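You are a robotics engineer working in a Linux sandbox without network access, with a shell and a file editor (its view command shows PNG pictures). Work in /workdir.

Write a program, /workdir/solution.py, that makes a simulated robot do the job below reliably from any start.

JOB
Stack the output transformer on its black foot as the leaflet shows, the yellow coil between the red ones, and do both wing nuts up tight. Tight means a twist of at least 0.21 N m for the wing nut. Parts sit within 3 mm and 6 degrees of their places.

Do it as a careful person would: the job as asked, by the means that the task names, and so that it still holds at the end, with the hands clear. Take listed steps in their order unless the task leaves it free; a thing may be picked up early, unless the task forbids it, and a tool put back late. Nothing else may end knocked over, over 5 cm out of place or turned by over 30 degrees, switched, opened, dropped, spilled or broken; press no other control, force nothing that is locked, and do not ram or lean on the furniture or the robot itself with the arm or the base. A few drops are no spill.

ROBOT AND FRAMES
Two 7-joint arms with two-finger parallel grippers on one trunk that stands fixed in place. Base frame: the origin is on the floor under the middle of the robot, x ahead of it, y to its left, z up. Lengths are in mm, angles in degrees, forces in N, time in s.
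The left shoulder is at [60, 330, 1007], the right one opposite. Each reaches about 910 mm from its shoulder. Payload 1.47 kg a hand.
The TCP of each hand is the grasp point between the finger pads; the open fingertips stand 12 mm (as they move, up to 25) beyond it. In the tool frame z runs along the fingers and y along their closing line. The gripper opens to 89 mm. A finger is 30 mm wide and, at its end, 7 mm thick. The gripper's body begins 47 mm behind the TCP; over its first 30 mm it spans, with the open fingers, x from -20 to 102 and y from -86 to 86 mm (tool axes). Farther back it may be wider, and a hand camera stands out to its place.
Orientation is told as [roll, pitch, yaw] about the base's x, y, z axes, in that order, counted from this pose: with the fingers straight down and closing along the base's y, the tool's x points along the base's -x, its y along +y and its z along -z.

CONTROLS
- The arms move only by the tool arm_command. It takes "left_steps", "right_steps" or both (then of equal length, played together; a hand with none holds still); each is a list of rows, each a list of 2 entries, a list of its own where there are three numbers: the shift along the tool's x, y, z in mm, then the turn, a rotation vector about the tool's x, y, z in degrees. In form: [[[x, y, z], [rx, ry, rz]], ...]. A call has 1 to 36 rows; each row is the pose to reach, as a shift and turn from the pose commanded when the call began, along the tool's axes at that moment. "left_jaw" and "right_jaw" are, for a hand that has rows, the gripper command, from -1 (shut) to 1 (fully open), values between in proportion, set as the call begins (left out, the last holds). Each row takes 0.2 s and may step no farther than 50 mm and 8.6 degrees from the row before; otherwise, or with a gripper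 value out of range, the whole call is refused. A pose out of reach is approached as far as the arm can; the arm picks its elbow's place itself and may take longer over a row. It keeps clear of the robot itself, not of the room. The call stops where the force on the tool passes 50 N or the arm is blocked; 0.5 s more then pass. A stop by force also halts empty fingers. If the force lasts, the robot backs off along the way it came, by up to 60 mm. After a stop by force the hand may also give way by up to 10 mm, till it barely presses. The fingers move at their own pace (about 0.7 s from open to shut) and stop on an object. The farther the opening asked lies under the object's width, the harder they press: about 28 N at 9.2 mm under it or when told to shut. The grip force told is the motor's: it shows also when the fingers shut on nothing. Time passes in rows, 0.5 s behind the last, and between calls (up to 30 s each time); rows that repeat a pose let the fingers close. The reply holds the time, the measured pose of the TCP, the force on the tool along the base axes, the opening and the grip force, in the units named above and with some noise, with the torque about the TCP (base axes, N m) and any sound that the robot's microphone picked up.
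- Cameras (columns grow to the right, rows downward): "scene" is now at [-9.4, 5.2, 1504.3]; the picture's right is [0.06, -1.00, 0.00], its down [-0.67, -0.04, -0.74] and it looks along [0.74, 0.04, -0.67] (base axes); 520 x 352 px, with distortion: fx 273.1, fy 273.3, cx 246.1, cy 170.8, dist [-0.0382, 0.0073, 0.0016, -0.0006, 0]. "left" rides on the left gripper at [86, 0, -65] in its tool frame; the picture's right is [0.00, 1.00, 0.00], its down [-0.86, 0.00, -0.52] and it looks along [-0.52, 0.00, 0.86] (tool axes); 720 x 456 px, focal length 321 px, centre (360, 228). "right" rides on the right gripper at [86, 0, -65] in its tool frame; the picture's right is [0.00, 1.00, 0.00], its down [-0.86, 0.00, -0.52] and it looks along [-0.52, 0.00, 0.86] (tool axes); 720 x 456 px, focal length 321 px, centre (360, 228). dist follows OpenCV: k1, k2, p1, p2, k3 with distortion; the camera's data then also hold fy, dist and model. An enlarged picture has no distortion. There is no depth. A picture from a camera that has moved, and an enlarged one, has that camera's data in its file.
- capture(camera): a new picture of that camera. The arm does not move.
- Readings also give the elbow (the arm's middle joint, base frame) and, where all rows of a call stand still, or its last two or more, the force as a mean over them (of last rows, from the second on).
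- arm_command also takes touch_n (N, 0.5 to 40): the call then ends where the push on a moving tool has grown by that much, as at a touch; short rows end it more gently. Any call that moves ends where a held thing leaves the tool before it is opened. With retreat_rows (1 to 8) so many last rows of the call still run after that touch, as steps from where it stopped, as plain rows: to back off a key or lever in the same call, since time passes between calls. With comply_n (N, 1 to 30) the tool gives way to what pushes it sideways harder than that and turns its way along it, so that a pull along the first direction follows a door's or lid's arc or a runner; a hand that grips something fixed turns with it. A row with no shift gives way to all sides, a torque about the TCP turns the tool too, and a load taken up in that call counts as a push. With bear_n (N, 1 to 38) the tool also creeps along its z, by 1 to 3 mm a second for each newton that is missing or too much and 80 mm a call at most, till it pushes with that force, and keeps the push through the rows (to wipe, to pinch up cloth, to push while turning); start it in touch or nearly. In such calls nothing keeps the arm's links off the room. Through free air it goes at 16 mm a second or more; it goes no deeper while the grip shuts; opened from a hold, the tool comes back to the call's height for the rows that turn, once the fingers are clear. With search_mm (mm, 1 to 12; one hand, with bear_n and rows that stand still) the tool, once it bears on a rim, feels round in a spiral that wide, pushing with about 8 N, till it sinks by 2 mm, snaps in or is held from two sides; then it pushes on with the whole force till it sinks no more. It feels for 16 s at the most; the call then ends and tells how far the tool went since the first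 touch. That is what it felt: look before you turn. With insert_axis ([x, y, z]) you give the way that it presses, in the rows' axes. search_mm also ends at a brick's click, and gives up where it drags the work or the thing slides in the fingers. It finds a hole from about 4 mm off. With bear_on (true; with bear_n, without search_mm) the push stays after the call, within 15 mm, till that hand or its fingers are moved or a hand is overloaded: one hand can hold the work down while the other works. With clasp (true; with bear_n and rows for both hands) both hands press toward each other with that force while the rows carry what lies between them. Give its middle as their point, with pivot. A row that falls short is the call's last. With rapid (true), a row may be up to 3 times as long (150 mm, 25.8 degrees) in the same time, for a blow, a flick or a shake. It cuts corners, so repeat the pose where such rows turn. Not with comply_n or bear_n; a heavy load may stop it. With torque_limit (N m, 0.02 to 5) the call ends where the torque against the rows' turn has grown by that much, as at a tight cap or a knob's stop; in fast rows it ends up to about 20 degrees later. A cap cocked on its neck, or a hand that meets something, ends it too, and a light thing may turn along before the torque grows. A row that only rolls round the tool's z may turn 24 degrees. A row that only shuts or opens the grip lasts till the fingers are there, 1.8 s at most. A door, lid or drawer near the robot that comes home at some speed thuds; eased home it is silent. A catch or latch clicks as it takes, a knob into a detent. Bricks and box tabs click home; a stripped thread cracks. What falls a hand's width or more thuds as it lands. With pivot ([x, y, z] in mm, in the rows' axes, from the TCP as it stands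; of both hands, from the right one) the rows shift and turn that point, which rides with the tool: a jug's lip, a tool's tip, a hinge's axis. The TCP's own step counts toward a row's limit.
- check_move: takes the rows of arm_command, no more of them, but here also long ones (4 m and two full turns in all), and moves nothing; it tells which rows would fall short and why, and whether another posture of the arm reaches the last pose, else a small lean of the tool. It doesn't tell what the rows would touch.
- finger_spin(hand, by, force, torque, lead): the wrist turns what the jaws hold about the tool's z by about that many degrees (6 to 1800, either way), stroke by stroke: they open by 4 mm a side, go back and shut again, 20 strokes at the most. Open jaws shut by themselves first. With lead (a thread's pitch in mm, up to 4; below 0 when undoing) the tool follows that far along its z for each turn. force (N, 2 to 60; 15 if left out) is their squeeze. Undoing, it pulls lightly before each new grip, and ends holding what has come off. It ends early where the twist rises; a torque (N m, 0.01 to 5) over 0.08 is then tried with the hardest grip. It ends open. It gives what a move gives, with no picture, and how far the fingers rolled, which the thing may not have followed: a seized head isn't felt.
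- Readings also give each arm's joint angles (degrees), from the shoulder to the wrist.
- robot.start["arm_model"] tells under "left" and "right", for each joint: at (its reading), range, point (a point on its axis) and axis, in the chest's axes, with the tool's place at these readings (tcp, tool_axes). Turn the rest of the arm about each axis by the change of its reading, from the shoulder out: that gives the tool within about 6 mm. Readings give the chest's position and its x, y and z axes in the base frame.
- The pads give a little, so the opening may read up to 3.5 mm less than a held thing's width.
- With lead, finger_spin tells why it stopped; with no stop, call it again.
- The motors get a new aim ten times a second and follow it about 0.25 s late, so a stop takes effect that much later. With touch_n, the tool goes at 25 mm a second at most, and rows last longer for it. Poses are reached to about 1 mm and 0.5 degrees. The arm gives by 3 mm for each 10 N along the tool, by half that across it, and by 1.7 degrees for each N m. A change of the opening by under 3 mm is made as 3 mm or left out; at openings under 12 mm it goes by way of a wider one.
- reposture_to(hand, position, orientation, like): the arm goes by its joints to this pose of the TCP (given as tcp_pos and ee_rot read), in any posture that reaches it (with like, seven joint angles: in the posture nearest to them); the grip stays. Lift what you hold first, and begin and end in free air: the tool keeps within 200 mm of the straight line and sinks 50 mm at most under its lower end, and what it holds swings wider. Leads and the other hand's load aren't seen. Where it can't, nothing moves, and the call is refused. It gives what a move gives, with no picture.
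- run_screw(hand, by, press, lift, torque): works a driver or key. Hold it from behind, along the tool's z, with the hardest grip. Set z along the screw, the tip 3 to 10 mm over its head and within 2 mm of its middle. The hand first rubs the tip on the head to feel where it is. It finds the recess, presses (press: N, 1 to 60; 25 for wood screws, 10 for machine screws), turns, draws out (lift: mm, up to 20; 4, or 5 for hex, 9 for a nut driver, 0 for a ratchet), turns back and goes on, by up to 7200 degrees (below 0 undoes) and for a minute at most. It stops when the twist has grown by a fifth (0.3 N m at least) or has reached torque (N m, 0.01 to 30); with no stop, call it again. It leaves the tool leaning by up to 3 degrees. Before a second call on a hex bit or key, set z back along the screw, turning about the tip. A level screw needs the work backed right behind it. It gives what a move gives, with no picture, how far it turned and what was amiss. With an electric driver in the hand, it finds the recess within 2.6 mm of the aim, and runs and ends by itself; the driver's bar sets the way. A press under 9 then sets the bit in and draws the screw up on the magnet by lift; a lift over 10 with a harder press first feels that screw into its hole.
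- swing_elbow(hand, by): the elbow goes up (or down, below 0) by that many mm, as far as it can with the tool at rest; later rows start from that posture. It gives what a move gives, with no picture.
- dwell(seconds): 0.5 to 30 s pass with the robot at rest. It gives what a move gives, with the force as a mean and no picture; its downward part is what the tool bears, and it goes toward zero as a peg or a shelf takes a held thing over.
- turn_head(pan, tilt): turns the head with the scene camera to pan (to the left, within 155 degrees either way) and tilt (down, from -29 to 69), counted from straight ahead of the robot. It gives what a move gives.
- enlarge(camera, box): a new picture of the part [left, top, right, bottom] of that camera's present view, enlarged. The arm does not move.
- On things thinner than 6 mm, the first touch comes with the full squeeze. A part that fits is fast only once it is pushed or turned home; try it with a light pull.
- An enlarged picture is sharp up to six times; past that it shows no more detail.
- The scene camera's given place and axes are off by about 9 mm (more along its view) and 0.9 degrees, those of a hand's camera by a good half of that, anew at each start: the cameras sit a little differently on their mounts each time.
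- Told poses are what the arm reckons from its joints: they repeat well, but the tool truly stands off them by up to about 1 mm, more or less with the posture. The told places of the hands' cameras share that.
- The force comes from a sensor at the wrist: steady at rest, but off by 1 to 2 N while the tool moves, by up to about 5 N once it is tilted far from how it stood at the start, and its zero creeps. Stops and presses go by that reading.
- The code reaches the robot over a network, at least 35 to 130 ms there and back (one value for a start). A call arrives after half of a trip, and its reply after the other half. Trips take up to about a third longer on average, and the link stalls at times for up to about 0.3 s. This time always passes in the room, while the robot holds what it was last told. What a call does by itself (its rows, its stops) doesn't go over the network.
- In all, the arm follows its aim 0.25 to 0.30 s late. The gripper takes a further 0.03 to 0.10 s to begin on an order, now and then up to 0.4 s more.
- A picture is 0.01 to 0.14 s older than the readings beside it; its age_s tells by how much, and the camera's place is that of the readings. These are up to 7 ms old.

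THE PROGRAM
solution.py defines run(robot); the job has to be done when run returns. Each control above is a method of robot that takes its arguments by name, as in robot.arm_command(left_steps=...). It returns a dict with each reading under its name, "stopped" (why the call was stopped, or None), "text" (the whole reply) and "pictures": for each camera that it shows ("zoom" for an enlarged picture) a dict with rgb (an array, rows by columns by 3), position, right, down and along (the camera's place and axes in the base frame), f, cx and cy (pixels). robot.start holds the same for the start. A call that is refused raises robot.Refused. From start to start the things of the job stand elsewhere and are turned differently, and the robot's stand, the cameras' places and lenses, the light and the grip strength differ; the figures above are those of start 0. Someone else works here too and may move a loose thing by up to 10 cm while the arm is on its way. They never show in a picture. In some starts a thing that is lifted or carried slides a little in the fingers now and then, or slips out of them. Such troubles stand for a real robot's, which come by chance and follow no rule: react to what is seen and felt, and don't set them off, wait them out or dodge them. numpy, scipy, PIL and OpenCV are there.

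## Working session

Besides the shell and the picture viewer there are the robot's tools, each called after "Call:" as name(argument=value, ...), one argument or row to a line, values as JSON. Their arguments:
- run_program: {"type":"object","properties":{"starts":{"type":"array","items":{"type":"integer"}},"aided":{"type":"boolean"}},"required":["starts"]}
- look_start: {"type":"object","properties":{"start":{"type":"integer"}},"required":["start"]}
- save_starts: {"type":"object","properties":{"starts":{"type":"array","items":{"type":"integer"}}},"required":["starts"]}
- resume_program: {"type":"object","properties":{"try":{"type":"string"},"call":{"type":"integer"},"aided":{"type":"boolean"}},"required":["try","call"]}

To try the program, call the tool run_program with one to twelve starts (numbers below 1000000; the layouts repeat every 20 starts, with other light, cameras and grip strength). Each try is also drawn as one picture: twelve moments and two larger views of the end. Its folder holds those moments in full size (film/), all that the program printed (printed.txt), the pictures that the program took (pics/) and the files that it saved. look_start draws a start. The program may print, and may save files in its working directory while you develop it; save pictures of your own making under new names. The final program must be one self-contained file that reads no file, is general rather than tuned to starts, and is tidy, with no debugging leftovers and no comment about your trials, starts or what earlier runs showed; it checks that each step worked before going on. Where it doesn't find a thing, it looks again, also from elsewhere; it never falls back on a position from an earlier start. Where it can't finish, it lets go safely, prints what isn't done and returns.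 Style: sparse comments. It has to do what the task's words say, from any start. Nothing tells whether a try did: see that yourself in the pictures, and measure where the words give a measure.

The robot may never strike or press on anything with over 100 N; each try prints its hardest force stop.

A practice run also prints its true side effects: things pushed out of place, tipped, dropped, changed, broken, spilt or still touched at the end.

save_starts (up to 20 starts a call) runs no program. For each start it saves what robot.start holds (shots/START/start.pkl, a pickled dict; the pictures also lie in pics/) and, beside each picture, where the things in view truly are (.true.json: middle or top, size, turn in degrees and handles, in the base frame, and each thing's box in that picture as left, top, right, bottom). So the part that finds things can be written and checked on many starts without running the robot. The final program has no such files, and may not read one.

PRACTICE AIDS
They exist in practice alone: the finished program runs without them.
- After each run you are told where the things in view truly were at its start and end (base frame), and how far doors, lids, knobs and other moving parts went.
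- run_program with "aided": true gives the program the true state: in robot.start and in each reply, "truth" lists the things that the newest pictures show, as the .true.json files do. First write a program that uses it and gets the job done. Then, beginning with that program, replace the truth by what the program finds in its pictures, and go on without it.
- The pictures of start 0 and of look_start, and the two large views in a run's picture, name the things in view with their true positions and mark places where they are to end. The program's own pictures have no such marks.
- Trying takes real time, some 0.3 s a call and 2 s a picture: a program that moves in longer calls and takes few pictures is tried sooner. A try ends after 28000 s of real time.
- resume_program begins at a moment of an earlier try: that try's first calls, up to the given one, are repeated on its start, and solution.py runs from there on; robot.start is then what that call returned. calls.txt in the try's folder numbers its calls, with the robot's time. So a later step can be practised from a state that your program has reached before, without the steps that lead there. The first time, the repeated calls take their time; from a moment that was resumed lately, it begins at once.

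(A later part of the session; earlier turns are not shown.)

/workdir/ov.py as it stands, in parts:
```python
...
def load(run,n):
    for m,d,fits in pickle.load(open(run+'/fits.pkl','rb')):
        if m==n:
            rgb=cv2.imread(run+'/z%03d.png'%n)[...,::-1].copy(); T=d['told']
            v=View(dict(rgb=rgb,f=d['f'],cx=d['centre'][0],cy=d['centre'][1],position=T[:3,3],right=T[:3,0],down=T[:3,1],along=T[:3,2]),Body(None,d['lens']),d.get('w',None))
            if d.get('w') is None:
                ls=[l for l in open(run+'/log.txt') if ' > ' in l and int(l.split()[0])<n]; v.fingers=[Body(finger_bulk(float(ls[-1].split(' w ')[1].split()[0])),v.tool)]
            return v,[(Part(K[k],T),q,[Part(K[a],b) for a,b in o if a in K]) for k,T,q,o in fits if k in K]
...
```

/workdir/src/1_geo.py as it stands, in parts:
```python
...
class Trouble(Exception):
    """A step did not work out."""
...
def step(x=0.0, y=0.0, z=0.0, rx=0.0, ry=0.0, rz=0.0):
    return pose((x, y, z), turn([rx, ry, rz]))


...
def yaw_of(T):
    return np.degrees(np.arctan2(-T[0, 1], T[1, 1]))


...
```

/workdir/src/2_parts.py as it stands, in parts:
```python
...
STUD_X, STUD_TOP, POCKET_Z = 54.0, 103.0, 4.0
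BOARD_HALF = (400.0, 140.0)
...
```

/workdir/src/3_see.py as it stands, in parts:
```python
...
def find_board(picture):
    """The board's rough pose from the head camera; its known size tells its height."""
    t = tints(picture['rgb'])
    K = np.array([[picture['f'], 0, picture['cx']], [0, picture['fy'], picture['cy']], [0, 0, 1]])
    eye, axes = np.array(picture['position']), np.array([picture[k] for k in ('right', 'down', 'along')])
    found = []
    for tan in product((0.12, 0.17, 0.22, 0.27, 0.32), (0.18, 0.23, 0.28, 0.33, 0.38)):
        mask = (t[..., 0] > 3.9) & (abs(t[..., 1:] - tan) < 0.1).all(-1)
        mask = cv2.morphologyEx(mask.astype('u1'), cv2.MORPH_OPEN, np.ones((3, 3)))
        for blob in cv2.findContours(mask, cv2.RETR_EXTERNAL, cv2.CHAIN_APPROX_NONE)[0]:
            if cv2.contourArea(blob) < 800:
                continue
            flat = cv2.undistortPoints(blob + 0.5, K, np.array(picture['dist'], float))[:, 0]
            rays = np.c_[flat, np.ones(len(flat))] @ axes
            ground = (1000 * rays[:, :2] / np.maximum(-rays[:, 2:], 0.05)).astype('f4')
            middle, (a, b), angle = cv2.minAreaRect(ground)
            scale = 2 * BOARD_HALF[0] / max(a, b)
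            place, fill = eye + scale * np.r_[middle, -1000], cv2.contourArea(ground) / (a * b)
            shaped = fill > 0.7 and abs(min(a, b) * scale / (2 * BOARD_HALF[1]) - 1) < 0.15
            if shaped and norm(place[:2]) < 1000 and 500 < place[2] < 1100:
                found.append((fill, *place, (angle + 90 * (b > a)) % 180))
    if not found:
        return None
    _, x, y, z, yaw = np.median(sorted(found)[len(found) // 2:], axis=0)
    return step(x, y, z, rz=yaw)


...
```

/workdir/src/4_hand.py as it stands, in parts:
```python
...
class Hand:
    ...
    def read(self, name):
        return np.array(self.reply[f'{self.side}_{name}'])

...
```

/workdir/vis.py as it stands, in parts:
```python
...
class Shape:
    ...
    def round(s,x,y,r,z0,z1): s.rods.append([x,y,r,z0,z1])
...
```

```bash
cd /workdir && cat src/4_hand.py src/5_job.py
```

```text
# ---------------------------------------------------------------- the arms

DOWN = np.diag([-1.0, 1.0, -1.0])
OPEN = 89.0
UNSURE = np.array([0.7, 0.25]) ** 2


def attitude(yaw, lean=0.0):
    """Fingers down; a lean raises the camera's side."""
    return turn([0, 0, yaw]) @ turn([0, lean, 0]) @ DOWN


def raised(T, by):
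    return pose(by * UP) @ T


def at_height(T, z):
    return raised(T, z - T[2, 3])


class Hand:
    def __init__(self, robot, side):
        start = robot.start
        self.robot, self.side, self.sign = robot, side, 1 if side == 'left' else -1
        joint = np.array(start['arm_model'][side]['point'][0])
        self.shoulder = np.array(start['chest position']) + joint @ np.array(start['chest axes'])
        self.lens = Body(None, np.eye(4))
        self.reply, self.bias, self.offsets = start, np.zeros(3), []
        self.aim, self.doubt, self.finger_sights = self.tool, UNSURE, []

    def read(self, name):
        return np.array(self.reply[f'{self.side}_{name}'])

    @property
    def tool(self):
        R = Rotation.from_euler('xyz', self.read('ee_rot'), degrees=True).as_matrix() @ DOWN
        return pose(self.read('tcp_pos') + self.bias, R)

    @property
    def width(self):
        return float(self.read('gripper_width'))

    @property
    def twist(self):
        return float(self.read('ft_torque')[2])

    def holds(self, kind):
        return -4 < self.width - kind.width < 2

    def wrist(self, T):
        return apply(T, (0, 0, -246.8)) - self.shoulder

    def spare_reach(self, T):
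        w = self.wrist(T)
        a = w @ T[:3, 2]
        return 648.8 - np.hypot(a, np.sqrt(w @ w - a * a) - 76)

    def bearing(self, T):
        x, y = T[:2, 3] - self.shoulder[:2]
        return np.degrees(np.arctan2(y, x))

    def roll(self, T):
        """The last joint's angle from the middle of its range, counted like the yaw."""
        return wrap(yaw_of(T) - self.bearing(T) - 180)

    def ease(self, T, spare=6.5):
        """The pose, tipped about the fingertips just enough to lie within reach."""
        for _ in range(6):
            lack = spare - self.spare_reach(T)
            if lack < 0.05:
                break
            tip = pose(apply(T, (0, 0, 22)))
            T = tip @ pose(R=turn(unit(np.cross(self.wrist(T), UP)) * min(lack / 4.6, 8))) @ inv(tip) @ T
        return T

    def send(self, poses, width=None, **options):
        """Plays one row for each pose and gives the reason if the call was stopped."""
        for i in range(0, len(poses), 36):
            batch = poses[i:i + 36]
            call = {f'{self.side}_steps': [step_of(inv(self.aim) @ T).reshape(2, 3).tolist() for T in batch]}
            if width is not None:
                call[f'{self.side}_jaw'] = float(np.clip(2 * width / OPEN - 1, -1, 1))
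            self.reply = self.robot.arm_command(**call, **options)
            self.doubt = self.doubt + ((0.004 * norm((batch[-1] - self.aim)[:3, 3])) ** 2 + 0.005, 0.0005)
            self.aim = batch[-1]
            if self.reply['stopped'] or 'bear_n' in options or 'measured one' in self.reply['text']:
                self.aim, self.doubt = self.tool, UNSURE
            if self.reply['stopped']:
                return self.reply['stopped']
        return None

    def settle(self, noise):
        """Rows count from the commanded pose; readings in free air tell where that lies."""
        gain = self.doubt / (self.doubt + np.square(noise))
        self.aim = self.aim @ step(*np.repeat(gain, 3) * step_of(inv(self.aim) @ self.tool))
        self.doubt = self.doubt * (1 - gain)

    def path(self, goals, pace):
        """Rows through the goals, rolling the way that the wrist allows."""
        rows, a = [self.aim], self.aim
        for b in goals:
            by = self.roll(b) - self.roll(a) + self.bearing(b) - self.bearing(a)
            rest = turn_of(inv(a) @ step(rz=-by) @ b)
            n = int(max(norm(b[:3, 3] - a[:3, 3]) / pace, abs(by) / 8, norm(rest) / 8) * 6) + 1
            fine = [self.ease(pose(a[:3, 3] + s * (b[:3, 3] - a[:3, 3]),
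                                   turn([0, 0, s * by]) @ a[:3, :3] @ turn(s * rest)))
                    for s in np.arange(1, n + 1) / n]
            for T, following in zip(fine, fine[1:]):
                d = step_of(inv(rows[-1]) @ following)
                if norm(d[:3]) > pace or norm(d[3:]) > 8.3:
                    rows.append(T)
            rows.append(fine[-1])
            a = b
        return rows[1:]

    def go(self, *goals, width=None, pace=45.0, exact=False):
        """A move through free air. An exact one ends with a step that clears the motors' dead band."""
        if exact:
            goals = (*goals[:-1], raised(goals[-1], 2.5) @ step(rz=1.2), raised(goals[-1], 2.5) @ step(rz=1.2), goals[-1])
        rows = self.path(goals, pace)
        why = self.send(rows + rows[-1:] * exact, width)
        if why:
            raise Trouble(why)
        self.settle((0.35, 0.12) if exact else (0.8, 0.3))

    def lower(self, goal, slow, touch=5.0):
        """Straight down to the goal, slowly where slow(height left) says so; tells if it touched."""
        left, rows = self.aim[2, 3] - goal[2, 3], []
        while left > 0:
            left -= 1.3 if slow(left) else 4.0
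            rows.append(self.ease(raised(goal, max(left, 0))))
        return self.send(rows or [self.ease(goal)], touch_n=touch)

    def jaws(self, width):
        self.send([self.aim], width)

    def reposture(self, T):
        rpy = Rotation.from_matrix(T[:3, :3] @ DOWN).as_euler('xyz', degrees=True)
        like = [-self.sign * self.bearing(T), 25, 0, 75, 0, 70, self.sign * self.roll(T)]
        self.reply = self.robot.reposture_to(hand=self.side, position=T[:3, 3].tolist(),
                                             orientation=rpy.tolist(), like=[float(q) for q in like])
        self.aim, self.doubt = self.tool, UNSURE
        if self.reply['stopped']:
            raise Trouble(self.reply['stopped'])

    def shoot(self, box=None):
        if box is None:
            picture = self.robot.capture(camera=self.side)['pictures'][self.side]
        else:
            picture = self.robot.enlarge(camera=self.side, box=[int(round(v)) for v in box])['pictures']['zoom']
        view = View(picture, self.lens, self.width)
        self.offsets.append(view.tool[:3, 3] - self.read('tcp_pos'))
        shift = np.median(self.offsets[-15:], axis=0) - self.bias
        self.bias, self.aim = self.bias + shift, pose(shift) @ self.aim
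        return view

    def zoom(self, points):
        """A close-up of the points."""
        Q = apply(inv(self.tool @ MOUNT @ self.lens.T), points)
        uv = np.clip((360, 228) + 321 * Q[:, :2] / np.maximum(Q[:, 2:], 10), 0, (720, 456))
        full = np.array([720, 456])
        half = full / 2 * np.clip((np.ptp(uv, axis=0) / full).max(), 1 / 6, 0.98)
        middle = np.clip((uv.min(0) + uv.max(0)) / 2, half, full - half)
        return self.shoot([*middle - half, *middle + half])

    def calibrate(self):
        views = [self.shoot(box) for box in ((100, 250, 310, 383), (410, 250, 620, 383))]
        for view in views:
            view.fingers = []
        fingers = Body(finger_edges(), views[0].tool)
        self.finger_sights = [(view, fingers) for view in views]
        return calibrate(views, fingers) > 0.8


# ---------------------------------------------------------------- the job

class Part(Body):
    def __init__(self, kind, T):
        super().__init__(kind.shape, T)
        self.kind = kind

    def corners(self, margin):
        P = self.shape.marks[:, :3]
        return apply(self.T, list(product(*zip(P.min(0) - margin, P.max(0) + margin))))


class Place:
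    """Where a part goes: x and z in its host's frame, and over what depth it is guided there."""

    def __init__(self, kind, x, z, depth, host=FOOT):
        self.kind, self.x, self.z, self.depth, self.host = kind, x, z, depth, host
        self.over_studs = host is FOOT and kind is not CORE


CHANNEL_Z = POCKET_Z + 50.8 + 12.7 + 2.0 - CHANNEL.height
COLLAR_Z = CHANNEL_Z + CHANNEL.height
STRIP_Z = COLLAR_Z + COLLAR.height
NUT_Z = STRIP_Z + STRIP.height + 0.7
THREAD_Z = STUD_TOP - 9.0
PITCH, WINGS_FREE, TIGHT = 1.0, 40.0, 0.36
LEAFLET = [
    Place(CORE, 0, POCKET_Z, 10.7 - POCKET_Z),
    *[Place(kind, 0, 12.7 + 12.1 * i, 38.1 - 12.1 * i, CORE) for i, kind in enumerate((RED, YELLOW, RED))],
    Place(BAR, 0, 50.8, 0, CORE),
    Place(CHANNEL, 0, CHANNEL_Z, STUD_TOP - CHANNEL_Z),
    *[Place(COLLAR, x, COLLAR_Z, STUD_TOP - COLLAR_Z) for x in (STUD_X, -STUD_X)],
    Place(STRIP, 0, STRIP_Z, STUD_TOP - STRIP_Z),
    *[Place(NUT, x, THREAD_Z, STUD_TOP - THREAD_Z) for x in (STUD_X, -STUD_X)],
]
LOOSE = (CORE, RED, YELLOW, BAR, CHANNEL, COLLAR, STRIP, NUT)
SURE = 0.55


class Job:
    def __init__(self, robot):
        self.robot = robot
        self.hands = [Hand(robot, side) for side in ('left', 'right')]
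        self.board = self.active = self.measured_by = None
        self.stack, self.loose, self.done = [], [], 0

    @property
    def foot(self):
        return self.stack[0]

    @property
    def floor(self):
        return self.board[2, 3]

    @property
    def things(self):
        return self.stack + self.loose

    # ---- looking round

    def lookout(self, hand, along=0.0, ahead=0.0):
        T = self.board @ step(hand.sign * (200 + along), 25 - ahead, 240)
        return pose(T[:3, 3], attitude(yaw_of(self.board) + 90, 22))

    def prepare(self):
        for hand in self.hands:
            ready = hand.shoulder + (460, -80 * hand.sign, np.clip(hand.aim[2, 3] - hand.shoulder[2], 15, 95))
            way = np.linspace(hand.aim[:3, 3], ready, int(norm(ready - hand.aim[:3, 3]) / 45) + 2)
            hand.send([pose(p, hand.aim[:3, :3]) for p in way[1:]], OPEN)
        for head in (None, (0, 45), (25, 40), (-25, 40), (0, 30), (0, 58)):
            if head:
                self.robot.turn_head(pan=head[0], tilt=head[1])
            self.board = find_board(self.robot.capture(camera='scene')['pictures']['scene'])
            if self.board is not None:
                break
        else:
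            raise Trouble('the board was not found')
        for hand in self.hands:
            hand.reposture(hand.ease(self.lookout(hand)))
            for along, ahead in ((0, 0), (-60, 40), (40, -30), (-100, -30)):
                hand.go(self.lookout(hand, along, ahead))
                if hand.calibrate() and self.survey(hand):
                    break
            else:
                raise Trouble('the foot was not found')

    def survey(self, hand):
        view = hand.shoot()
        if not self.stack:
            board = fit_board(view, self.board)
            if board is None:
                return False
            for _, T in spot(view, FOOT, board, 2):
                foot = Part(FOOT, T)
                fit_standing(view, FOOT, foot, (), 12, 3)
                if fit_standing(hand.zoom(foot.corners(5)), FOOT, foot, (), 6, 6) > 0.45:
                    foot.T = step(*foot.T[:3, 3], rz=yaw_of(board) + wrap(yaw_of(foot.T) - yaw_of(board), 180))
                    self.stack, self.board = [foot], at_height(board, foot.T[2, 3])
                    break
            else:
                return False
        for kind in LOOSE:
            self.gather(view, kind)
        return True

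    def gather(self, view, kind, hand=None):
        """Notes the loose parts of a kind that a picture shows; a hand checks them close up."""
        for likeness, T in spot(view, kind, self.board):
            part = Part(kind, T)
            share = fit_standing(view, kind, part, self.stack, 5 if kind.small else 12, 3 * (kind.stand > 0))
            if hand and share > 0.3 and not self.on_foot(part):
                share = fit_standing(hand.zoom(part.corners(8)), kind, part, self.stack, 5, kind.stand)
            part.share = share + likeness / 2
            rivals = [p for p in self.loose if norm(p.T[:2, 3] - part.T[:2, 3]) < min(p.kind.half) + min(kind.half)]
            if kind is BAR and any(p.kind is CORE for p in rivals):
                continue
            if share > SURE and not self.on_foot(part) and all(p.share < part.share for p in rivals):
                self.loose = [p for p in self.loose if p not in rivals] + [part]

    def on_foot(self, part):
        return (abs(apply(inv(self.foot.T), part.T[:3, 3])[:2]) < (70, 20)).all()

    def find(self, kind, near=None):
        """A loose part of the kind; if none is known, the hands look for it from several places."""
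        near = self.foot.T if near is None else near
        hands = sorted(self.hands, key=lambda h: norm(h.shoulder - near[:3, 3]))
        stations = [(h, *s) for s in ((0, 0), (90, -70), (-90, 70), (90, 70), (-160, -70)) for h in hands]
        while True:
            known = [p for p in self.loose if p.kind is kind]
            if known:
                return max(known, key=lambda p: p.share)
            if not stations:
                raise Trouble(f'no {kind.name} was found')
            hand, along, ahead = stations.pop(0)
            self.cross(hand, self.lookout(hand, along, ahead))
            self.gather(hand.shoot(), kind, hand)

    # ---- getting about

    def park(self, hand):
        T = self.board @ step(hand.sign * 320, 120, 230)
        self.cross(hand, pose(T[:3, 3], attitude(hand.bearing(T) + 180 + hand.roll(hand.aim) / 2)))

    def cross(self, hand, goal, width=OPEN):
        """Takes an empty hand over the studs to the goal, with the other one out of its way."""
        if hand is not self.active:
            other, = [h for h in self.hands if h is not hand]
            if abs(apply(inv(self.board), other.aim[:3, 3])[0]) < 300:
                self.active = other
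                self.park(other)
            self.active = hand
        high = self.floor + STUD_TOP + 50
        over = [at_height(T, high) for T in (hand.aim, goal) if T[2, 3] < high]
        if hand.aim[2, 3] < high and hand.width < width - 3:
            hand.go(over.pop(0))
        hand.go(*over, goal, width=width)

    def seat(self, place):
        host = next(p for p in self.stack if p.kind is place.host)
        return host.T @ step(place.x, 0, place.z)

    def grip(self, part, yaw, lean):
        """The tool's pose for taking a part, turned by yaw from the part's own frame."""
        kind, T = part.kind, level(part.T)
        low = max(kind.low, min(self.floor - T[2, 3], 0) + 1.2) + 12 * np.sin(np.radians(abs(lean)))
        middle = (max(low, 0) + kind.height) / 2
        R = attitude(yaw, lean)
        return T @ pose(middle * UP - R[:, 2] * (tip_z(kind.width) - (middle - low) / -R[2, 2]), R)

    def plan(self, part, place):
        """The hand, grip and turn at the seat that serve with the least lean."""
        options = []
        turns = range(0, 360, part.kind.symmetry)
        for hand, yaw, seat_yaw in product(self.hands, turns, range(0, 360, 30 if part.kind.small else 180)):
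            for lean in range(0, 22):
                take = self.grip(part, yaw, lean)
                put = self.seat(place) @ step(rz=seat_yaw - yaw) @ inv(level(part.T)) @ take
                if hand.spare_reach(raised(put, place.depth + 10)) >= 8:
                    tipped = norm(turn_of(inv(take) @ hand.ease(raised(take, 8))))
                    rolls = abs(hand.roll(take)), abs(hand.roll(put))
                    if tipped < 3.5 and max(rolls) < 160:
                        options.append((lean + tipped + sum(rolls) / 100, hand, yaw, lean, seat_yaw))
                    break
        return min(options, key=lambda o: o[0])[1:] if options else None

    # ---- taking and placing

    def measure_stack(self, view, others=()):
        self.refit_foot([(view, self.foot)], {}, others, 0.5)

    def refit_foot(self, sights, priors, others, sd):
        foot, before = self.foot, self.foot.T
        others = self.stack + list(others)
        if sd > 1:
            snap([sights[0][0]], foot, others, lattice(spread(4, 1), spread(4, 1), spread(3, 1)), 0.8)
        refine(sights, {foot: (level(before), [sd, sd, sd / 2, 0.01, 0.01, sd]), **priors}, others)
        for part in self.stack[1:]:
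            part.T = foot.T @ inv(before) @ part.T

    def take_bearings(self, hand):
        """Each arm errs in its own way, so the one that is to work measures the foot for itself."""
        above = apply(self.foot.T, (0, 30, STUD_TOP + 50))
        self.cross(hand, pose(above, attitude(yaw_of(self.foot.T) + 90, 10)))
        view = hand.zoom(self.foot.corners(5))
        self.refit_foot([(view, self.foot)] + hand.finger_sights, {hand.lens: LENS_PRIOR}, (), 3)
        rise = self.foot.T[2, 3] - self.floor
        self.board, self.measured_by = raised(self.board, rise), hand
        for part in self.loose:
            part.T = raised(part.T, rise)

    def take(self, hand, part, yaw, lean):
        """Looks again from just above, grips the part and tells if it was still there."""
        kind = part.kind
        opening = kind.width + 14
        above = kind.height - max(kind.low, -5) + 4
        self.cross(hand, raised(self.grip(part, yaw, lean), above + 22))
        for _ in range(3):
            before = part.T
            if fit_standing(hand.zoom(part.corners(9)), kind, part, self.things, 7, 3 * (kind.stand > 0)) < SURE:
                raise Trouble(f'the {kind.name} is not where it was')
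            part.T = part.T @ step(rz=wrap(yaw_of(before) - yaw_of(part.T)) - wrap(yaw_of(before) - yaw_of(part.T), kind.symmetry))
            moved = step_of(inv(before) @ part.T)
            if norm(moved[:3]) < 6 and abs(moved[5]) < 15:
                break
            hand.go(raised(self.grip(part, yaw, lean), above + 22))
        take = self.grip(part, yaw, lean)
        hand.go(raised(take, above), width=opening, exact=True)
        if hand.lower(take, lambda left: left < 3, 6):
            raise Trouble(f'the fingers met something at the {kind.name}')
        hand.jaws(0)
        if not hand.holds(kind):
            raise Trouble(f'the {kind.name} was not gripped')
        self.loose.remove(part)
        part.T = level(part.T) @ step(rz=yaw)
        part.held = inv(hand.tool) @ part.T
        part.held = pose(part.held[:3, 3] * (1, 0, 1), inv(attitude(0, lean)))

    def carry(self, hand, part, hover):
        """Low along the front of the foot, then up and in between or over the studs."""
        start = hand.aim
        low = self.floor + 32 - part.held[2, 3] * start[2, 2]
        clearance = np.hypot(*part.kind.half) + 35
        x, y, _ = apply(inv(self.foot.T), start[:3, 3])
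        front = max(clearance, 75)
        if abs(x) < STUD_X + clearance and y < front - 20:
            low = max(hover[2, 3], low + STUD_TOP - 20)
        corner = apply(self.foot.T, (x, front, 0))
        stage = pose(hover[:3, 3] + front * self.foot.T[:3, 1], hover[:3, :3])
        hand.go(raised(start, 6), pace=3)
        hand.go(at_height(start, low), at_height(pose(corner, start[:3, :3]), low),
                at_height(stage, low), stage, hover, pace=32, exact=True)

    def sight_held(self, hand, part, place):
        """Measures the held part and what it goes on in the same picture."""
        part.T = hand.tool @ part.held
        host = next(p for p in self.stack if p.kind is place.host)
        entry = self.seat(place) @ step(z=place.depth)
        points = np.vstack([part.corners(5), Part(part.kind, raised(entry, -12)).corners(3)])
        view = hand.zoom(points)
        if fit_held(view, part.kind, part, self.stack) < 0.4:
            raise Trouble(f'the {part.kind.name} was not seen in the hand')
        part.held = inv(view.tool) @ part.T
        if host is self.foot:
            self.measure_stack(view, [part])
        else:
            refine([(view, host)], {host: (host.T, [0.5, 0.5, 0.2, 0.1, 0.1, 0.5])}, self.stack + [part])

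    def seated_tool(self, part, place, seat_yaw):
        return self.seat(place) @ step(rz=seat_yaw) @ inv(part.held)

    def insert(self, hand, part, place, seat_yaw):
        kind = part.kind
        gap = place.depth + (14 if kind.small else 9)
        self.carry(hand, part, raised(self.seated_tool(part, place, seat_yaw), gap))
        for attempt in range(4):
            for _ in range(3):
                self.sight_held(hand, part, place)
                goal = self.seated_tool(part, place, seat_yaw)
                off = step_of(inv(raised(goal, gap)) @ hand.tool)
                if norm(off[:3]) < 3 and norm(off[3:]) < 3:
                    break
                hand.go(raised(goal, gap), exact=True)
            hand.go(raised(goal, place.depth + 4), exact=True)
            hand.lower(raised(goal, -3), lambda left: left < 7 or left > place.depth - 1)
            for _ in range(2):
                short = hand.tool[2, 3] - goal[2, 3]
                if 2.5 < short < place.depth + 2 and (place.over_studs or attempt > 0) and hand.holds(kind):
                    hand.send([hand.aim] * 5, bear_n=6, search_mm=2, insert_axis=(-hand.aim[2, :3]).tolist())
            short = hand.tool[2, 3] - goal[2, 3]
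            if not hand.holds(kind):
                raise Trouble(f'the {kind.name} left the fingers')
            if short < 2.5:
                part.T = hand.tool @ part.held
                return
            hand.go(raised(hand.aim, gap - short), pace=5)
            hand.go(raised(goal, gap), exact=True)
        raise Trouble(f'the {kind.name} does not go in')

    def release(self, hand, part):
        hand.jaws(part.kind.width + 10)
        clear = max(part.kind.height - part.kind.low, 0) + 20
        over = at_height(hand.aim, max(hand.aim[2, 3] + clear, self.floor + STUD_TOP + 32))
        hand.go(over, pace=15)
        hand.jaws(OPEN)

    def confirm(self, hand, part, place):
        seat = self.seat(place)
        view = hand.zoom(np.vstack([part.corners(8), apply(self.foot.T, [(place.x, 0, STUD_TOP + 5)])]))
        part.T = step(*seat[:3, 3], rz=yaw_of(part.T))
        part.place = place
        self.stack.append(part)
        share = refine([(view, part)], {part: (part.T, [2, 2, 1, 0.3, 0.3, 0.01 if part.kind is COLLAR else 3])}, self.stack)
        if place.host is FOOT:
            self.measure_stack(view)
        elif share > 0.8 and part.kind.hole:
            core = self.stack[1]
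            known = at_height(core.T, part.T[2, 3] - place.z)
            refine([(view, core)], {core: (known, [1, 1, 0.05, 0.02, 0.02, 1])}, self.stack)
        off = step_of(inv(self.seat(place)) @ part.T)
        if share < 0.4 or norm(off[:3]) > 2.5:
            self.stack.pop()
            raise Trouble(f'the {part.kind.name} does not sit in its place')

    # ---- the wing nuts

    def nut_grip(self, hand, nut, roll):
        """The tool round a nut's hub, at this roll of the wrist."""
        tips = max(nut.T[2, 3] + 2, self.foot.T[2, 3] + NUT_Z + 3.5)
        T = at_height(self.seat(nut.place), tips + tip_z(NUT.width))
        return hand.ease(pose(T[:3, 3], attitude(hand.bearing(T) + 180)), 7) @ step(rz=-roll)

    def straddle(self, hand, nut, middle):
        """Looks how the wings stand and sets the fingers beside them; gives the wrist's roll."""
        roll = middle + wrap(hand.roll(nut.T) - middle, 180)
        self.cross(hand, raised(self.nut_grip(hand, nut, roll), 32))
        view = hand.zoom(nut.corners(9))
        nut.T = step(*self.seat(nut.place)[:2, 3], nut.T[2, 3], rz=yaw_of(nut.T))
        snap([view], nut, self.stack, lattice(spread(1, 1), spread(1, 1), spread(3, 1), rz=spread(90, 5)), 0.7)
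        prior = step(*self.seat(nut.place)[:2, 3], nut.T[2, 3], rz=yaw_of(nut.T))
        if refine([(view, nut)], {nut: (prior, [0.3, 0.3, 2, 0.3, 0.3, 10])}, self.stack) < SURE:
            raise Trouble('a wing nut was not seen on its stud')
        roll = middle + wrap(hand.roll(nut.T) - middle, 180)
        grip = self.nut_grip(hand, nut, roll)
        hand.go(raised(grip, 20), raised(grip, 18), width=WINGS_FREE)
        if hand.lower(grip, lambda left: False, 6):
            raise Trouble('the fingers met something at a wing nut')
        return roll

    def twist(self, hand, nut, by, pace, limit, press=0.0):
        """Grips a nut and turns it on; tells if it was stopped by a twist of that limit."""
        start = hand.aim
        hand.jaws(0)
        if not -4 < hand.width - NUT.width < 3:
            raise Trouble('a wing nut was not gripped')
        angles = np.linspace(0, by, int(np.ceil(by / pace)) + 1)[1:]
        why = hand.send([start @ step(z=press + PITCH * a / 360, rz=a) for a in angles], torque_limit=limit)
        turned = (yaw_of(start) - yaw_of(hand.tool) + 90) % 360 - 90
        nut.T = step(*nut.T[:2, 3], nut.T[2, 3] - PITCH * turned / 360, rz=yaw_of(hand.tool))
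        return bool(why)

    def run_down(self, hand, nut):
        """Half turns, till the nut is a little short of the strip."""
        roll = self.straddle(hand, nut, 20)
        nut.T = at_height(nut.T, min(nut.T[2, 3], self.seat(nut.place)[2, 3]))
        for stroke in range(20):
            stopped = self.twist(hand, nut, roll + 90, 22.5, 0.15, press=1.0 * (stroke < 2))
            hand.jaws(WINGS_FREE)
            if stopped or nut.T[2, 3] - self.foot.T[2, 3] < NUT_Z + 1.3:
                return
            roll = 90
            hand.send([self.nut_grip(hand, nut, r) for r in spread(90, 22.5)])

    def tighten(self, hand, nut):
        """Slow strokes till the nut stops, then small steps till the twist at rest shows it tight."""
        for stroke in range(12):
            roll = self.straddle(hand, nut, 70)
            zero, tight = hand.twist, False
            if self.twist(hand, nut, min(roll + 155, 140), 4, 0.25):
                for _ in range(10):
                    hand.send([hand.aim @ step(rz=1.2)] * 2)
                    tight = hand.twist - zero > TIGHT
                    if tight:
                        hand.send([hand.aim @ step(rz=-2)])
                        break
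            hand.jaws(WINGS_FREE)
            if tight:
                return stroke
        raise Trouble('a wing nut does not get tight')

    # ---- the whole job

    def recover(self, hand, part):
        hand.go(at_height(hand.aim, max(hand.aim[2, 3], self.floor + STUD_TOP + 60)), pace=10)
        if hand.holds(part.kind):
            raise Trouble('still holding')
        if part in self.loose:
            self.loose.remove(part)
        hand.jaws(OPEN)
        hand.shoot()

    def build(self, place):
        near = None
        for _ in range(6):
            part = self.find(place.kind, near)
            plan = self.plan(part, place)
            if plan is None:
                raise Trouble(f'the {place.kind.name} is out of reach')
            hand, yaw, lean, seat_yaw = plan
            if hand is not self.measured_by:
                self.take_bearings(hand)
            try:
                self.take(hand, part, yaw, lean)
                self.insert(hand, part, place, seat_yaw)
                self.release(hand, part)
                self.confirm(hand, part, place)
            except Trouble:
                near = hand.tool
                self.recover(hand, part)
                continue
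            if place.kind is NUT:
                self.run_down(hand, part)
            return
        raise Trouble(f'the {place.kind.name} was not placed')

    def work(self):
        if not self.stack:
            self.prepare()
        while self.done < len(LEAFLET):
            self.build(LEAFLET[self.done])
            self.done += 1
        hand, nuts = self.active, self.stack[-2:]
        for nut in (nuts[1], nuts[0], nuts[1]):
            self.tighten(hand, nut)
        self.park(hand)


def run(robot):
    job = Job(robot)
    try:
        job.work()
    except Trouble as trouble:
        print('Not done:', trouble)
```

```bash
cd /workdir && cat mk.sh dev.py lib.py sm.py ov.py t.py
```

```text
#!/bin/bash
# ./mk.sh final | ./mk.sh [runs/xxx/stateNNN.pkl] ; optional patch.py appended in dev builds
cd /workdir
if [ "$1" = final ]; then cat src/*.py > solution.py; exit; fi
cat src/*.py > solution.py
[ -f patch.py ] && cat patch.py >> solution.py
cat dev.py >> solution.py
if [ -n "$1" ]; then python3 -c "
import sys,re
print('STATE =',repr(open('$1','rb').read())); print('FROM =',int(re.findall(r'state(\d+)','$1')[0]))" >> solution.py; else echo "STATE = None" >> solution.py; fi


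# ---- DEV TAIL
import pickle, time, os, traceback
np.set_printoptions(precision=2, suppress=True, linewidth=220)
LOG = open('log.txt', 'w'); CALLS = [0]; NOW = [0]; PICS = []
def log(*a): print(CALLS[0], '%.0fs' % NOW[0], *a, file=LOG, flush=True)
def ps(T): return '[%.1f %.1f %.1f y%.1f t%.1f]' % (*T[:3, 3], yaw_of(T), min(tilt_of(T), 180 - tilt_of(T)))
def kname(b): return b.kind.name if hasattr(b, 'kind') else '-'
class Spy:
    def __init__(s, r): s.r = r; s.start = r.start; s.Refused = r.Refused
    def __getattr__(s, n):
        if n in ('r',) or n.startswith('__'): raise AttributeError(n)
        def f(**k):
            r = getattr(s.r, n)(**k); CALLS[0] += 1; NOW[0] = r.get('time_s', NOW[0])
            if n in ('arm_command', 'reposture_to'):
                side = k.get('hand') or ('left' if 'left_steps' in k else 'right')
                o = {a: (np.round(b, 2).tolist() if not isinstance(b, str) else b) for a, b in k.items() if not a.endswith('steps') and a not in ('hand', 'position', 'orientation', 'like')}
                x = [l for l in r['text'].split('\n') if not l.startswith(('left', 'right', 'chest', 'head', 'time_s'))]
                log('   >', side[0], len(k.get(side + '_steps', [])), o or '', r[side + '_tcp_pos'], r[side + '_ee_rot'], 'F', r[side + '_contact_force'], 'Tz', r[side + '_ft_torque'][2], 'w', r[side + '_gripper_width'], ' '.join(x)[:230])
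            return r
        return f
_settle = Hand.settle
def settle(self, noise):
    e = step_of(inv(self.aim) @ self.tool); _settle(self, noise)
    if noise[0] < .5: log('     err', e)
Hand.settle = settle
_refine = refine
def refine(sights, priors, others=(), reaches=(2, 1.2, 0.7, 0.5)):
    q = _refine(sights, priors, others, reaches); v, b = sights[0]
    if v.f > 330:
        if not hasattr(v, 'n'): v.n = CALLS[0]; cv2.imwrite('z%03d.png' % v.n, v.rgb[..., ::-1]); PICS.append((v.n, dict(told=v.told, f=v.f, centre=v.centre, lens=v.lens.T, fingers=v.fingers), []))
        PICS[[p[0] for p in PICS].index(v.n)][2].append((kname(b), b.T.copy(), q, [(kname(o), o.T.copy()) for o in others if o is not b]))
        log('     fit', kname(b), ps(b.T), '%.2f' % q, 'z%03d' % v.n)
    return q
def wrapm(name):
    f = getattr(Job, name)
    def g(self, *a, **k):
        if name == 'build':
            rs = [h.robot for h in self.hands] + [self.robot]; self.robot = None
            for h in self.hands: h.robot = None
            st = dict(board=self.board, done=self.done, act=getattr(self.active, 'side', None), by=getattr(self.measured_by, 'side', None),
                      stack=[(p.kind.name, p.T) for p in self.stack], loose=[(p.kind.name, p.T, p.share) for p in self.loose],
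                      hands=[(h.shoulder, h.lens.T, h.bias, h.aim) for h in self.hands])
            pickle.dump(st, open('state%03d.pkl' % CALLS[0], 'wb')); self.robot = rs[0]
            for h in self.hands: h.robot = rs[0]
            log('BUILD', self.done, a[0].kind.name, '' if self.done else ' '.join(p.kind.name[:3] + '%.2f' % p.share for p in self.loose))
        try: r = f(self, *a, **k)
        except Trouble as t: log('TROUBLE in', name, t); raise
        if name == 'plan' and r: log('  plan', r[0].side, r[1:])
        if name == 'sight_held': log('  held', step_of(inv(pose(R=DOWN)) @ a[1].held))
        if name == 'tighten': log('  NOTE TIGHT%d' % r)
        if name == 'confirm': log('  seat off', step_of(inv(self.seat(a[2])) @ a[1].T))
        return r
    setattr(Job, name, g)
for n in ('build', 'plan', 'take', 'insert', 'confirm', 'sight_held', 'tighten', 'run_down', 'find', 'recover'): wrapm(n)
_run = run; _init = Job.__init__
def run(robot):
    robot = Spy(robot)
    if STATE:
        st = pickle.load(open(STATE, 'rb')) if isinstance(STATE, str) else pickle.loads(STATE); CALLS[0] = FROM
        robot.start = dict(robot.start, arm_model={s: dict(point=[[0, 0, 0]]) for s in ('left', 'right')})
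        def init(self, r):
            _init(self, r); K = {k.name: k for k in LOOSE + (FOOT,)}; H = {h.side: h for h in self.hands}
            self.board, self.done, self.active, self.measured_by = st['board'], st['done'], H.get(st['act']), H.get(st['by'])
            self.stack = [Part(K[n], T) for n, T in st['stack']]
            for n, T, q in st['loose']: self.loose.append(Part(K[n], T)); self.loose[-1].share = q
            for h, x in zip(self.hands, st['hands']): h.shoulder, h.lens.T, h.bias, h.aim = x; h.offsets = [h.bias] * 5
        Job.__init__ = init
    try: _run(robot)
    except Exception: log(traceback.format_exc()); print(traceback.format_exc()[-600:])
    pickle.dump([(n, {k: v for k, v in d.items() if k != 'fingers'}, f) for n, d, f in PICS], open('fits.pkl', 'wb'))
import glob,pickle
for _f in sorted(glob.glob('/workdir/src/*.py')): exec(compile(open(_f).read(),_f,'exec'))
np.set_printoptions(precision=2,suppress=True,linewidth=200)
from mont import mont
def draw(view,body,others=(),im=None,col=(0,255,0)):
    im=(255*(view.rgb/255.)**.7).astype('u1') if im is None else im
    P,D=view.visible(body,others)
    if len(P)==0: return im
    uv=view.project(apply(body.T,P))[0]; t=unit(view.project(apply(body.T,P+.1*D))[0]-uv)
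    for p,d in zip(uv-.5,t): cv2.line(im,tuple(((p-2*d)*16).round().astype(int)),tuple(((p+2*d)*16).round().astype(int)),col,1,cv2.LINE_AA,4)
    return im
import sys,glob,re
for d in sorted(glob.glob('runs/'+sys.argv[1]+'*')):
    L=open(d+'/log.txt').read().split('\n'); o=[]
    for l in L:
        w=l.split()
        if 'BUILD' in l: o.append('|'+w[3]+w[4][:3]+'@'+w[0]+(' '+' '.join(w[5:]) if w[3]=='0' else ''))
        elif 'TROUBLE' in l and ' in build' not in l: o.append('T@'+w[0]+':'+' '.join(w[5:])[:60])
        elif 'search_mm' in l: o.append('SEARCH@'+w[0])
        elif 'touch_n' in l and "'touch_n': 5" in l: o.append('v')
        elif ' NOTE ' in l: o.append(' '.join(w[3:]))
        elif 'Error' in l: o.append(l[:100])
    print(d[5:],' '.join(o),L[-2].split()[1] if len(L)>1 and len(L[-2].split())>1 else '')
from lib import *
import sys
K={k.name:k for k in LOOSE+(FOOT,)}
def load(run,n):
    for m,d,fits in pickle.load(open(run+'/fits.pkl','rb')):
        if m==n:
            rgb=cv2.imread(run+'/z%03d.png'%n)[...,::-1].copy(); T=d['told']
            v=View(dict(rgb=rgb,f=d['f'],cx=d['centre'][0],cy=d['centre'][1],position=T[:3,3],right=T[:3,0],down=T[:3,1],along=T[:3,2]),Body(None,d['lens']),d.get('w',None))
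            if d.get('w') is None:
                ls=[l for l in open(run+'/log.txt') if ' > ' in l and int(l.split()[0])<n]; v.fingers=[Body(finger_bulk(float(ls[-1].split(' w ')[1].split()[0])),v.tool)]
            return v,[(Part(K[k],T),q,[Part(K[a],b) for a,b in o if a in K]) for k,T,q,o in fits if k in K]
if __name__=='__main__':
    run=glob.glob('runs/'+sys.argv[1]+'*')[0]; ims=[]
    for n in sys.argv[2:]:
        v,fits=load(run,int(n)); im=(255*(v.rgb/255.)**.7).astype('u1'); last={p.kind.name:(p,q,o) for p,q,o in fits}
        for (p,q,o),col in zip(last.values(),((0,255,0),(255,0,255),(0,255,255))): draw(v,p,o,im,col)
        ims.append(im)
    mont(ims,sys.argv[2:],'pics/m.png')
from lib import *
import json
def pic(f):
    d=json.load(open(f[:-4]+'.json')); d['rgb']=cv2.imread(f)[...,::-1].copy(); return d
def fb(picture):
    t = tints(picture['rgb'])
    K = np.array([[picture['f'], 0, picture['cx']], [0, picture['fy'], picture['cy']], [0, 0, 1]])
    eye, axes = np.array(picture['position']), np.array([picture[k] for k in ('right', 'down', 'along')])
    found = []
    for tan in product((0.12, 0.17, 0.22, 0.27, 0.32), (0.18, 0.23, 0.28, 0.33, 0.38)):
        mask = (t[..., 0] > 3.9) & (abs(t[..., 1:] - tan) < 0.1).all(-1)
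        mask = cv2.morphologyEx(mask.astype('u1'), cv2.MORPH_OPEN, np.ones((3, 3)))
        for blob in cv2.findContours(mask, cv2.RETR_EXTERNAL, cv2.CHAIN_APPROX_NONE)[0]:
            if cv2.contourArea(blob) < 800: continue
            flat = cv2.undistortPoints(blob + 0.5, K, np.array(picture['dist'], float))[:, 0]
            rays = np.c_[flat, np.ones(len(flat))] @ axes
            ground = (1000 * rays[:, :2] / np.maximum(-rays[:, 2:], 0.05)).astype('f4')
            middle, (a, b), angle = cv2.minAreaRect(ground)
            scale = 2 * BOARD_HALF[1] / min(a, b)
            place, fill = eye + scale * np.r_[middle, -1000], cv2.contourArea(ground) / (a * b)
            if fill>.7 and 400<max(a,b)*scale<900 and norm(place[:2]) < 1000 and 500 < place[2] < 1100:
                found.append((fill, *place, (angle + 90 * (b > a)) % 180, max(a,b)*scale))
    if found: return np.median(sorted(found)[len(found) // 2:], axis=0)
for f in sorted(glob.glob('shots/*/pics/000_scene.png')+glob.glob('runs/01[39]*/pics/00[1-9]_scene.png')+glob.glob('runs/008*/pics/00[1-9]_scene.png')):
    p=pic(f); B=find_board(p); print(f[:22], f[-13:-10], fb(p), None if B is None else B[:3,3].round())
```

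```bash
cd /workdir && cp -r src src_v1 && python3 - <<'E'
import pickle,json
s=pickle.load(open('shots/0/start.pkl','rb'))
print(s['arm_model']['right']['range'], s['arm_model']['right']['at'])
print([k for k in s if not k.startswith(('left','right'))])
t=json.load(open('shots/0/pics/000_scene.true.json'))
print(json.dumps(t)[:1500])
E
grep -rh "check_move" runs/*/calls.txt | head -3; grep -l check_move *.py; cat mont.py; ls runs | tail -12
```

```text
[[-175.0, 175.0], [-116.0, 118.0], [-175.0, 175.0], [-3.0, 181.0], [-175.0, 175.0], [-95.0, 178.0], [-175.0, 175.0]] [88.56, -44.47, -49.85, 112.81, -32.72, 97.98, -136.71]
['stopped', 'text', 'time_s', 'chest position', 'chest axes', 'head pan, tilt', 'pictures', 'arm_model']
{"time_s": 0.0, "things": [{"name": "three-legged iron core", "centre": [756.0, 170.0, 782.0], "size": [76.0, 25.0, 51.0], "yaw": -90.0, "tilt": 0, "foot_top_z": [757.0, 808.0], "box": [205, 165, 227, 179]}, {"name": "red coil", "centre": [706.0, 305.0, 763.0], "size": [49.0, 54.0, 12.0], "yaw": -90.0, "tilt": 0, "foot_top_z": [757.0, 769.0], "box": [172, 177, 188, 189]}, {"name": "yellow coil", "centre": [788.0, 305.0, 763.0], "size": [49.0, 54.0, 12.0], "yaw": -90.0, "tilt": 0, "foot_top_z": [757.0, 769.0]}, {"name": "red coil", "centre": [624.0, 305.0, 763.0], "size": [49.0, 54.0, 12.0], "yaw": -90.0, "tilt": 0, "foot_top_z": [757.0, 769.0], "box": [166, 192, 183, 206]}, {"name": "iron bar", "centre": [656.0, 170.0, 771.0], "size": [76.0, 25.0, 13.0], "yaw": -90.0, "tilt": 0, "foot_top_z": [765.0, 778.0], "box": [202, 189, 223, 197]}, {"name": "steel clamp channel", "centre": [711.0, -260.0, 768.0], "size": [134.0, 33.0, 12.0], "yaw": -90.0, "tilt": 0, "foot_top_z": [762.0, 774.0], "box": [310, 183, 348, 193]}, {"name": "terminal strip", "centre":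 [781.0, -260.0, 770.0], "size": [134.0, 34.0, 10.0], "yaw": -90.0, "tilt": 0, "foot_top_z": [765.0, 775.0], "box": [308, 172, 344, 180]}, {"name": "white collar", "centre": [641.0, -230.0, 764.0], "size": [16.0, 16.0, 14.0], "yaw": -90.0, "tilt": 0, "foot_top_z": [757.0, 771.0], "box": [320, 200, 326, 205]}, {"name": "white collar", "centre": [641.0, -290.0, 764.0], "size": [16.0, 16.0, 14.0], "yaw": -90.0, "tilt": 0, "foot_top_z
import pickle,sys,numpy as np
from PIL import Image, ImageDraw
def mont(ims,names,out,cols=2,flip=True,size=(720,456)):
    rows=(len(ims)+cols-1)//cols
    W=Image.new('RGB',(size[0]*cols,size[1]*rows))
    for i,(im,n) in enumerate(zip(ims,names)):
        im=Image.fromarray(np.ascontiguousarray(im[::-1,::-1]) if flip else im)
        if im.size[0]>size[0] or im.size[1]>size[1]: im.thumbnail(size)
        ImageDraw.Draw(im).text((4,4),n,fill=(0,255,0))
        W.paste(im,(size[0]*(i%cols),size[1]*(i//cols)))
    W.save(out)
if __name__=='__main__':
    S=pickle.load(open(sys.argv[1],'rb'))
    ns=sys.argv[3:]
    mont([S[n]['rgb'] for n in ns],ns,sys.argv[2])
015_start1
016_start1
017_start1
018_start1
019_start10
019_start2
019_start3
019_start5
019_start6
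019_start7
019_start8
019_start9
```

```bash
cd /workdir && python3 - <<'E'
import re
def sub(f,a,b,n=1):
    s=open(f).read(); assert s.count(a)>=1,(f,a); open(f,'w').write(s.replace(a,b) if n==0 else s.replace(a,b,n))
f='src/3_see.py'
sub(f,'''    """The board's rough pose from the head camera; its known size tells its height."""''','''    """How much of the board the head camera sees, and its rough pose; its size tells its height."""''')
sub(f,'''            scale = 2 * BOARD_HALF[0] / max(a, b)
            place, fill = eye + scale * np.r_[middle, -1000], cv2.contourArea(ground) / (a * b)
            shaped = fill > 0.7 and abs(min(a, b) * scale / (2 * BOARD_HALF[1]) - 1) < 0.15
            if shaped and norm(place[:2]) < 1000 and 500 < place[2] < 1100:
                found.append((fill, *place, (angle + 90 * (b > a)) % 180))
    if not found:
        return None
    _, x, y, z, yaw = np.median(sorted(found)[len(found) // 2:], axis=0)
    return step(x, y, z, rz=yaw)
''','''            scales = np.array([2, 2.05]) * BOARD_HALF / (max(a, b), min(a, b))
            place, fill = eye + scales.min() * np.r_[middle, -1000], cv2.contourArea(ground) / (a * b)
            whole = scales.min() / scales.max()
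            if fill > 0.7 and whole > 0.6 and norm(place[:2]) < 1000 and 500 < place[2] < 1100:
                found.append((fill + whole, whole, *place, (angle + 90 * (b > a)) % 180))
    if not found:
        return 0.0, None
    _, whole, x, y, z, yaw = np.median(sorted(found)[len(found) // 2:], axis=0)
    return whole, step(x, y, z, rz=yaw)
''')
f='src/5_job.py'
sub(f,'''        for head in (None, (0, 45), (25, 40), (-25, 40), (0, 30), (0, 58)):
            if head:
                self.robot.turn_head(pan=head[0], tilt=head[1])
            self.board = find_board(self.robot.capture(camera='scene')['pictures']['scene'])
            if self.board is not None:
                break
        else:
            raise Trouble('the board was not found')
''','''        whole, self.board = find_board(self.robot.start['pictures']['scene'])
        for pan, tilt in ((0, 45), (25, 40), (-25, 40), (0, 30), (0, 58)):
            if whole < 0.9:
                self.robot.turn_head(pan=pan, tilt=tilt)
                seen = find_board(self.robot.capture(camera='scene')['pictures']['scene'])
                whole, self.board = max((whole, self.board), seen, key=lambda s: s[0])
        if self.board is None:
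            raise Trouble('the board was not found')
''')
sub(f,"front = max(clearance, 75)","front = 112")
sub(f,'''        clearance = np.hypot(*part.kind.half) + 35
''','')
sub(f,"if abs(x) < STUD_X + clearance and y < front - 20:","if abs(x) < STUD_X + front and y < front - 10:")
E
cat > t.py <<'E'
from lib import *
import json
def pic(f):
    d=json.load(open(f[:-4]+'.json')); d['rgb']=cv2.imread(f)[...,::-1].copy(); return d
for f in sorted(glob.glob('shots/*/pics/000_scene.png')+glob.glob('runs/01[39]*/pics/00[0-9]_scene.png')):
    p=pic(f); w,B=find_board(p); print(f[:18], f[-13:-10], '%.2f'%w, None if B is None else (B[:3,3].round(),round(yaw_of(B))))
E
python3 t.py | sed 's/array//' | column -c 200
```

```text
bash: column: command not found
```

```bash
cd /workdir && python3 t.py | sed 's/array//; s/shots.//; s/runs.//; s/pics.//' | paste - - - | cut -c1-200
```

```text
013_start1/pi 000 0.99 (([685., -50., 759.]), 90)	013_start1/pi 007 0.98 (([688., -51., 756.]), 90)	013_start2/pi 000 0.99 (([702., -57., 774.]), 91)
013_start2/pi 005 0.99 (([702., -57., 773.]), 91)	013_start3/pi 000 1.00 (([674., -42., 754.]), 90)	013_start4/pi 000 1.00 (([689., -44., 759.]), 90)
013_start4/pi 007 1.00 (([688., -44., 761.]), 90)	019_start10/p 000 0.99 (([683., -62., 747.]), 89)	019_start10/p 003 0.95 (([688., -85., 741.]), 89)
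019_start2/pi 000 0.99 (([702., -57., 774.]), 91)	019_start2/pi 003 0.99 (([705., -57., 771.]), 90)	019_start3/pi 000 1.00 (([674., -42., 754.]), 90)
019_start3/pi 003 0.99 (([674., -41., 754.]), 90)	019_start5/pi 000 0.99 (([683., -47., 767.]), 90)	019_start5/pi 003 0.99 (([683., -47., 766.]), 90)
019_start6/pi 000 0.99 (([676., -68., 772.]), 89)	019_start6/pi 004 0.99 (([676., -68., 773.]), 89)	019_start7/pi 000 0.98 (([668., -60., 765.]), 90)
019_start7/pi 004 0.99 (([669., -61., 764.]), 89)	019_start8/pi 000 1.00 (([683., -14., 748.]), 89)	019_start8/pi 004 0.99 (([676., -14., 759.]), 89)
019_start9/pi 000 0.99 (([699., -73., 735.]), 91)	019_start9/pi 003 0.76 (([ 698., -163.,  738.]), 91)	019_start9/pi 005 0.74 (([ 675., -161.,  762.]), 91)
019_start9/pi 007 0.66 (([ 692., -201.,  755.]), 91)	019_start9/pi 009 0.85 (([ 697., -127.,  728.]), 91)	0/000_s 000 0.97 (([690., -56., 758.]), 90)
1/000_s 000 0.99 (([685., -50., 759.]), 90)	10/000_ 000 0.99 (([683., -62., 747.]), 89)	11/000_ 000 0.99 (([680., -58., 766.]), 89)
12/000_ 000 0.97 (([706., -55., 725.]), 90)	13/000_ 000 0.99 (([678., -60., 761.]), 89)	14/000_ 000 0.99 (([680., -38., 740.]), 90)
15/000_ 000 0.98 (([670., -43., 744.]), 90)	16/000_ 000 1.00 (([681., -55., 740.]), 90)	17/000_ 000 1.00 (([671., -47., 762.]), 89)
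18/000_ 000 0.99 (([663., -27., 749.]), 91)	19/000_ 000 1.00 (([672., -53., 775.]), 91)	2/000_s 000 0.99 (([702., -57., 774.]), 91)
3/000_s 000 1.00 (([674., -42., 754.]), 90)	4/000_s 000 1.00 (([689., -44., 759.]), 90)	5/000_s 000 0.99 (([683., -47., 767.]), 90)
6/000_s 000 0.99 (([676., -68., 772.]), 89)	7/000_s 000 0.98 (([668., -60., 765.]), 90)	8/000_s 000 0.99 (([682., -14., 748.]), 89)
9/000_s 000 0.99 (([699., -73., 735.]), 91)		
```

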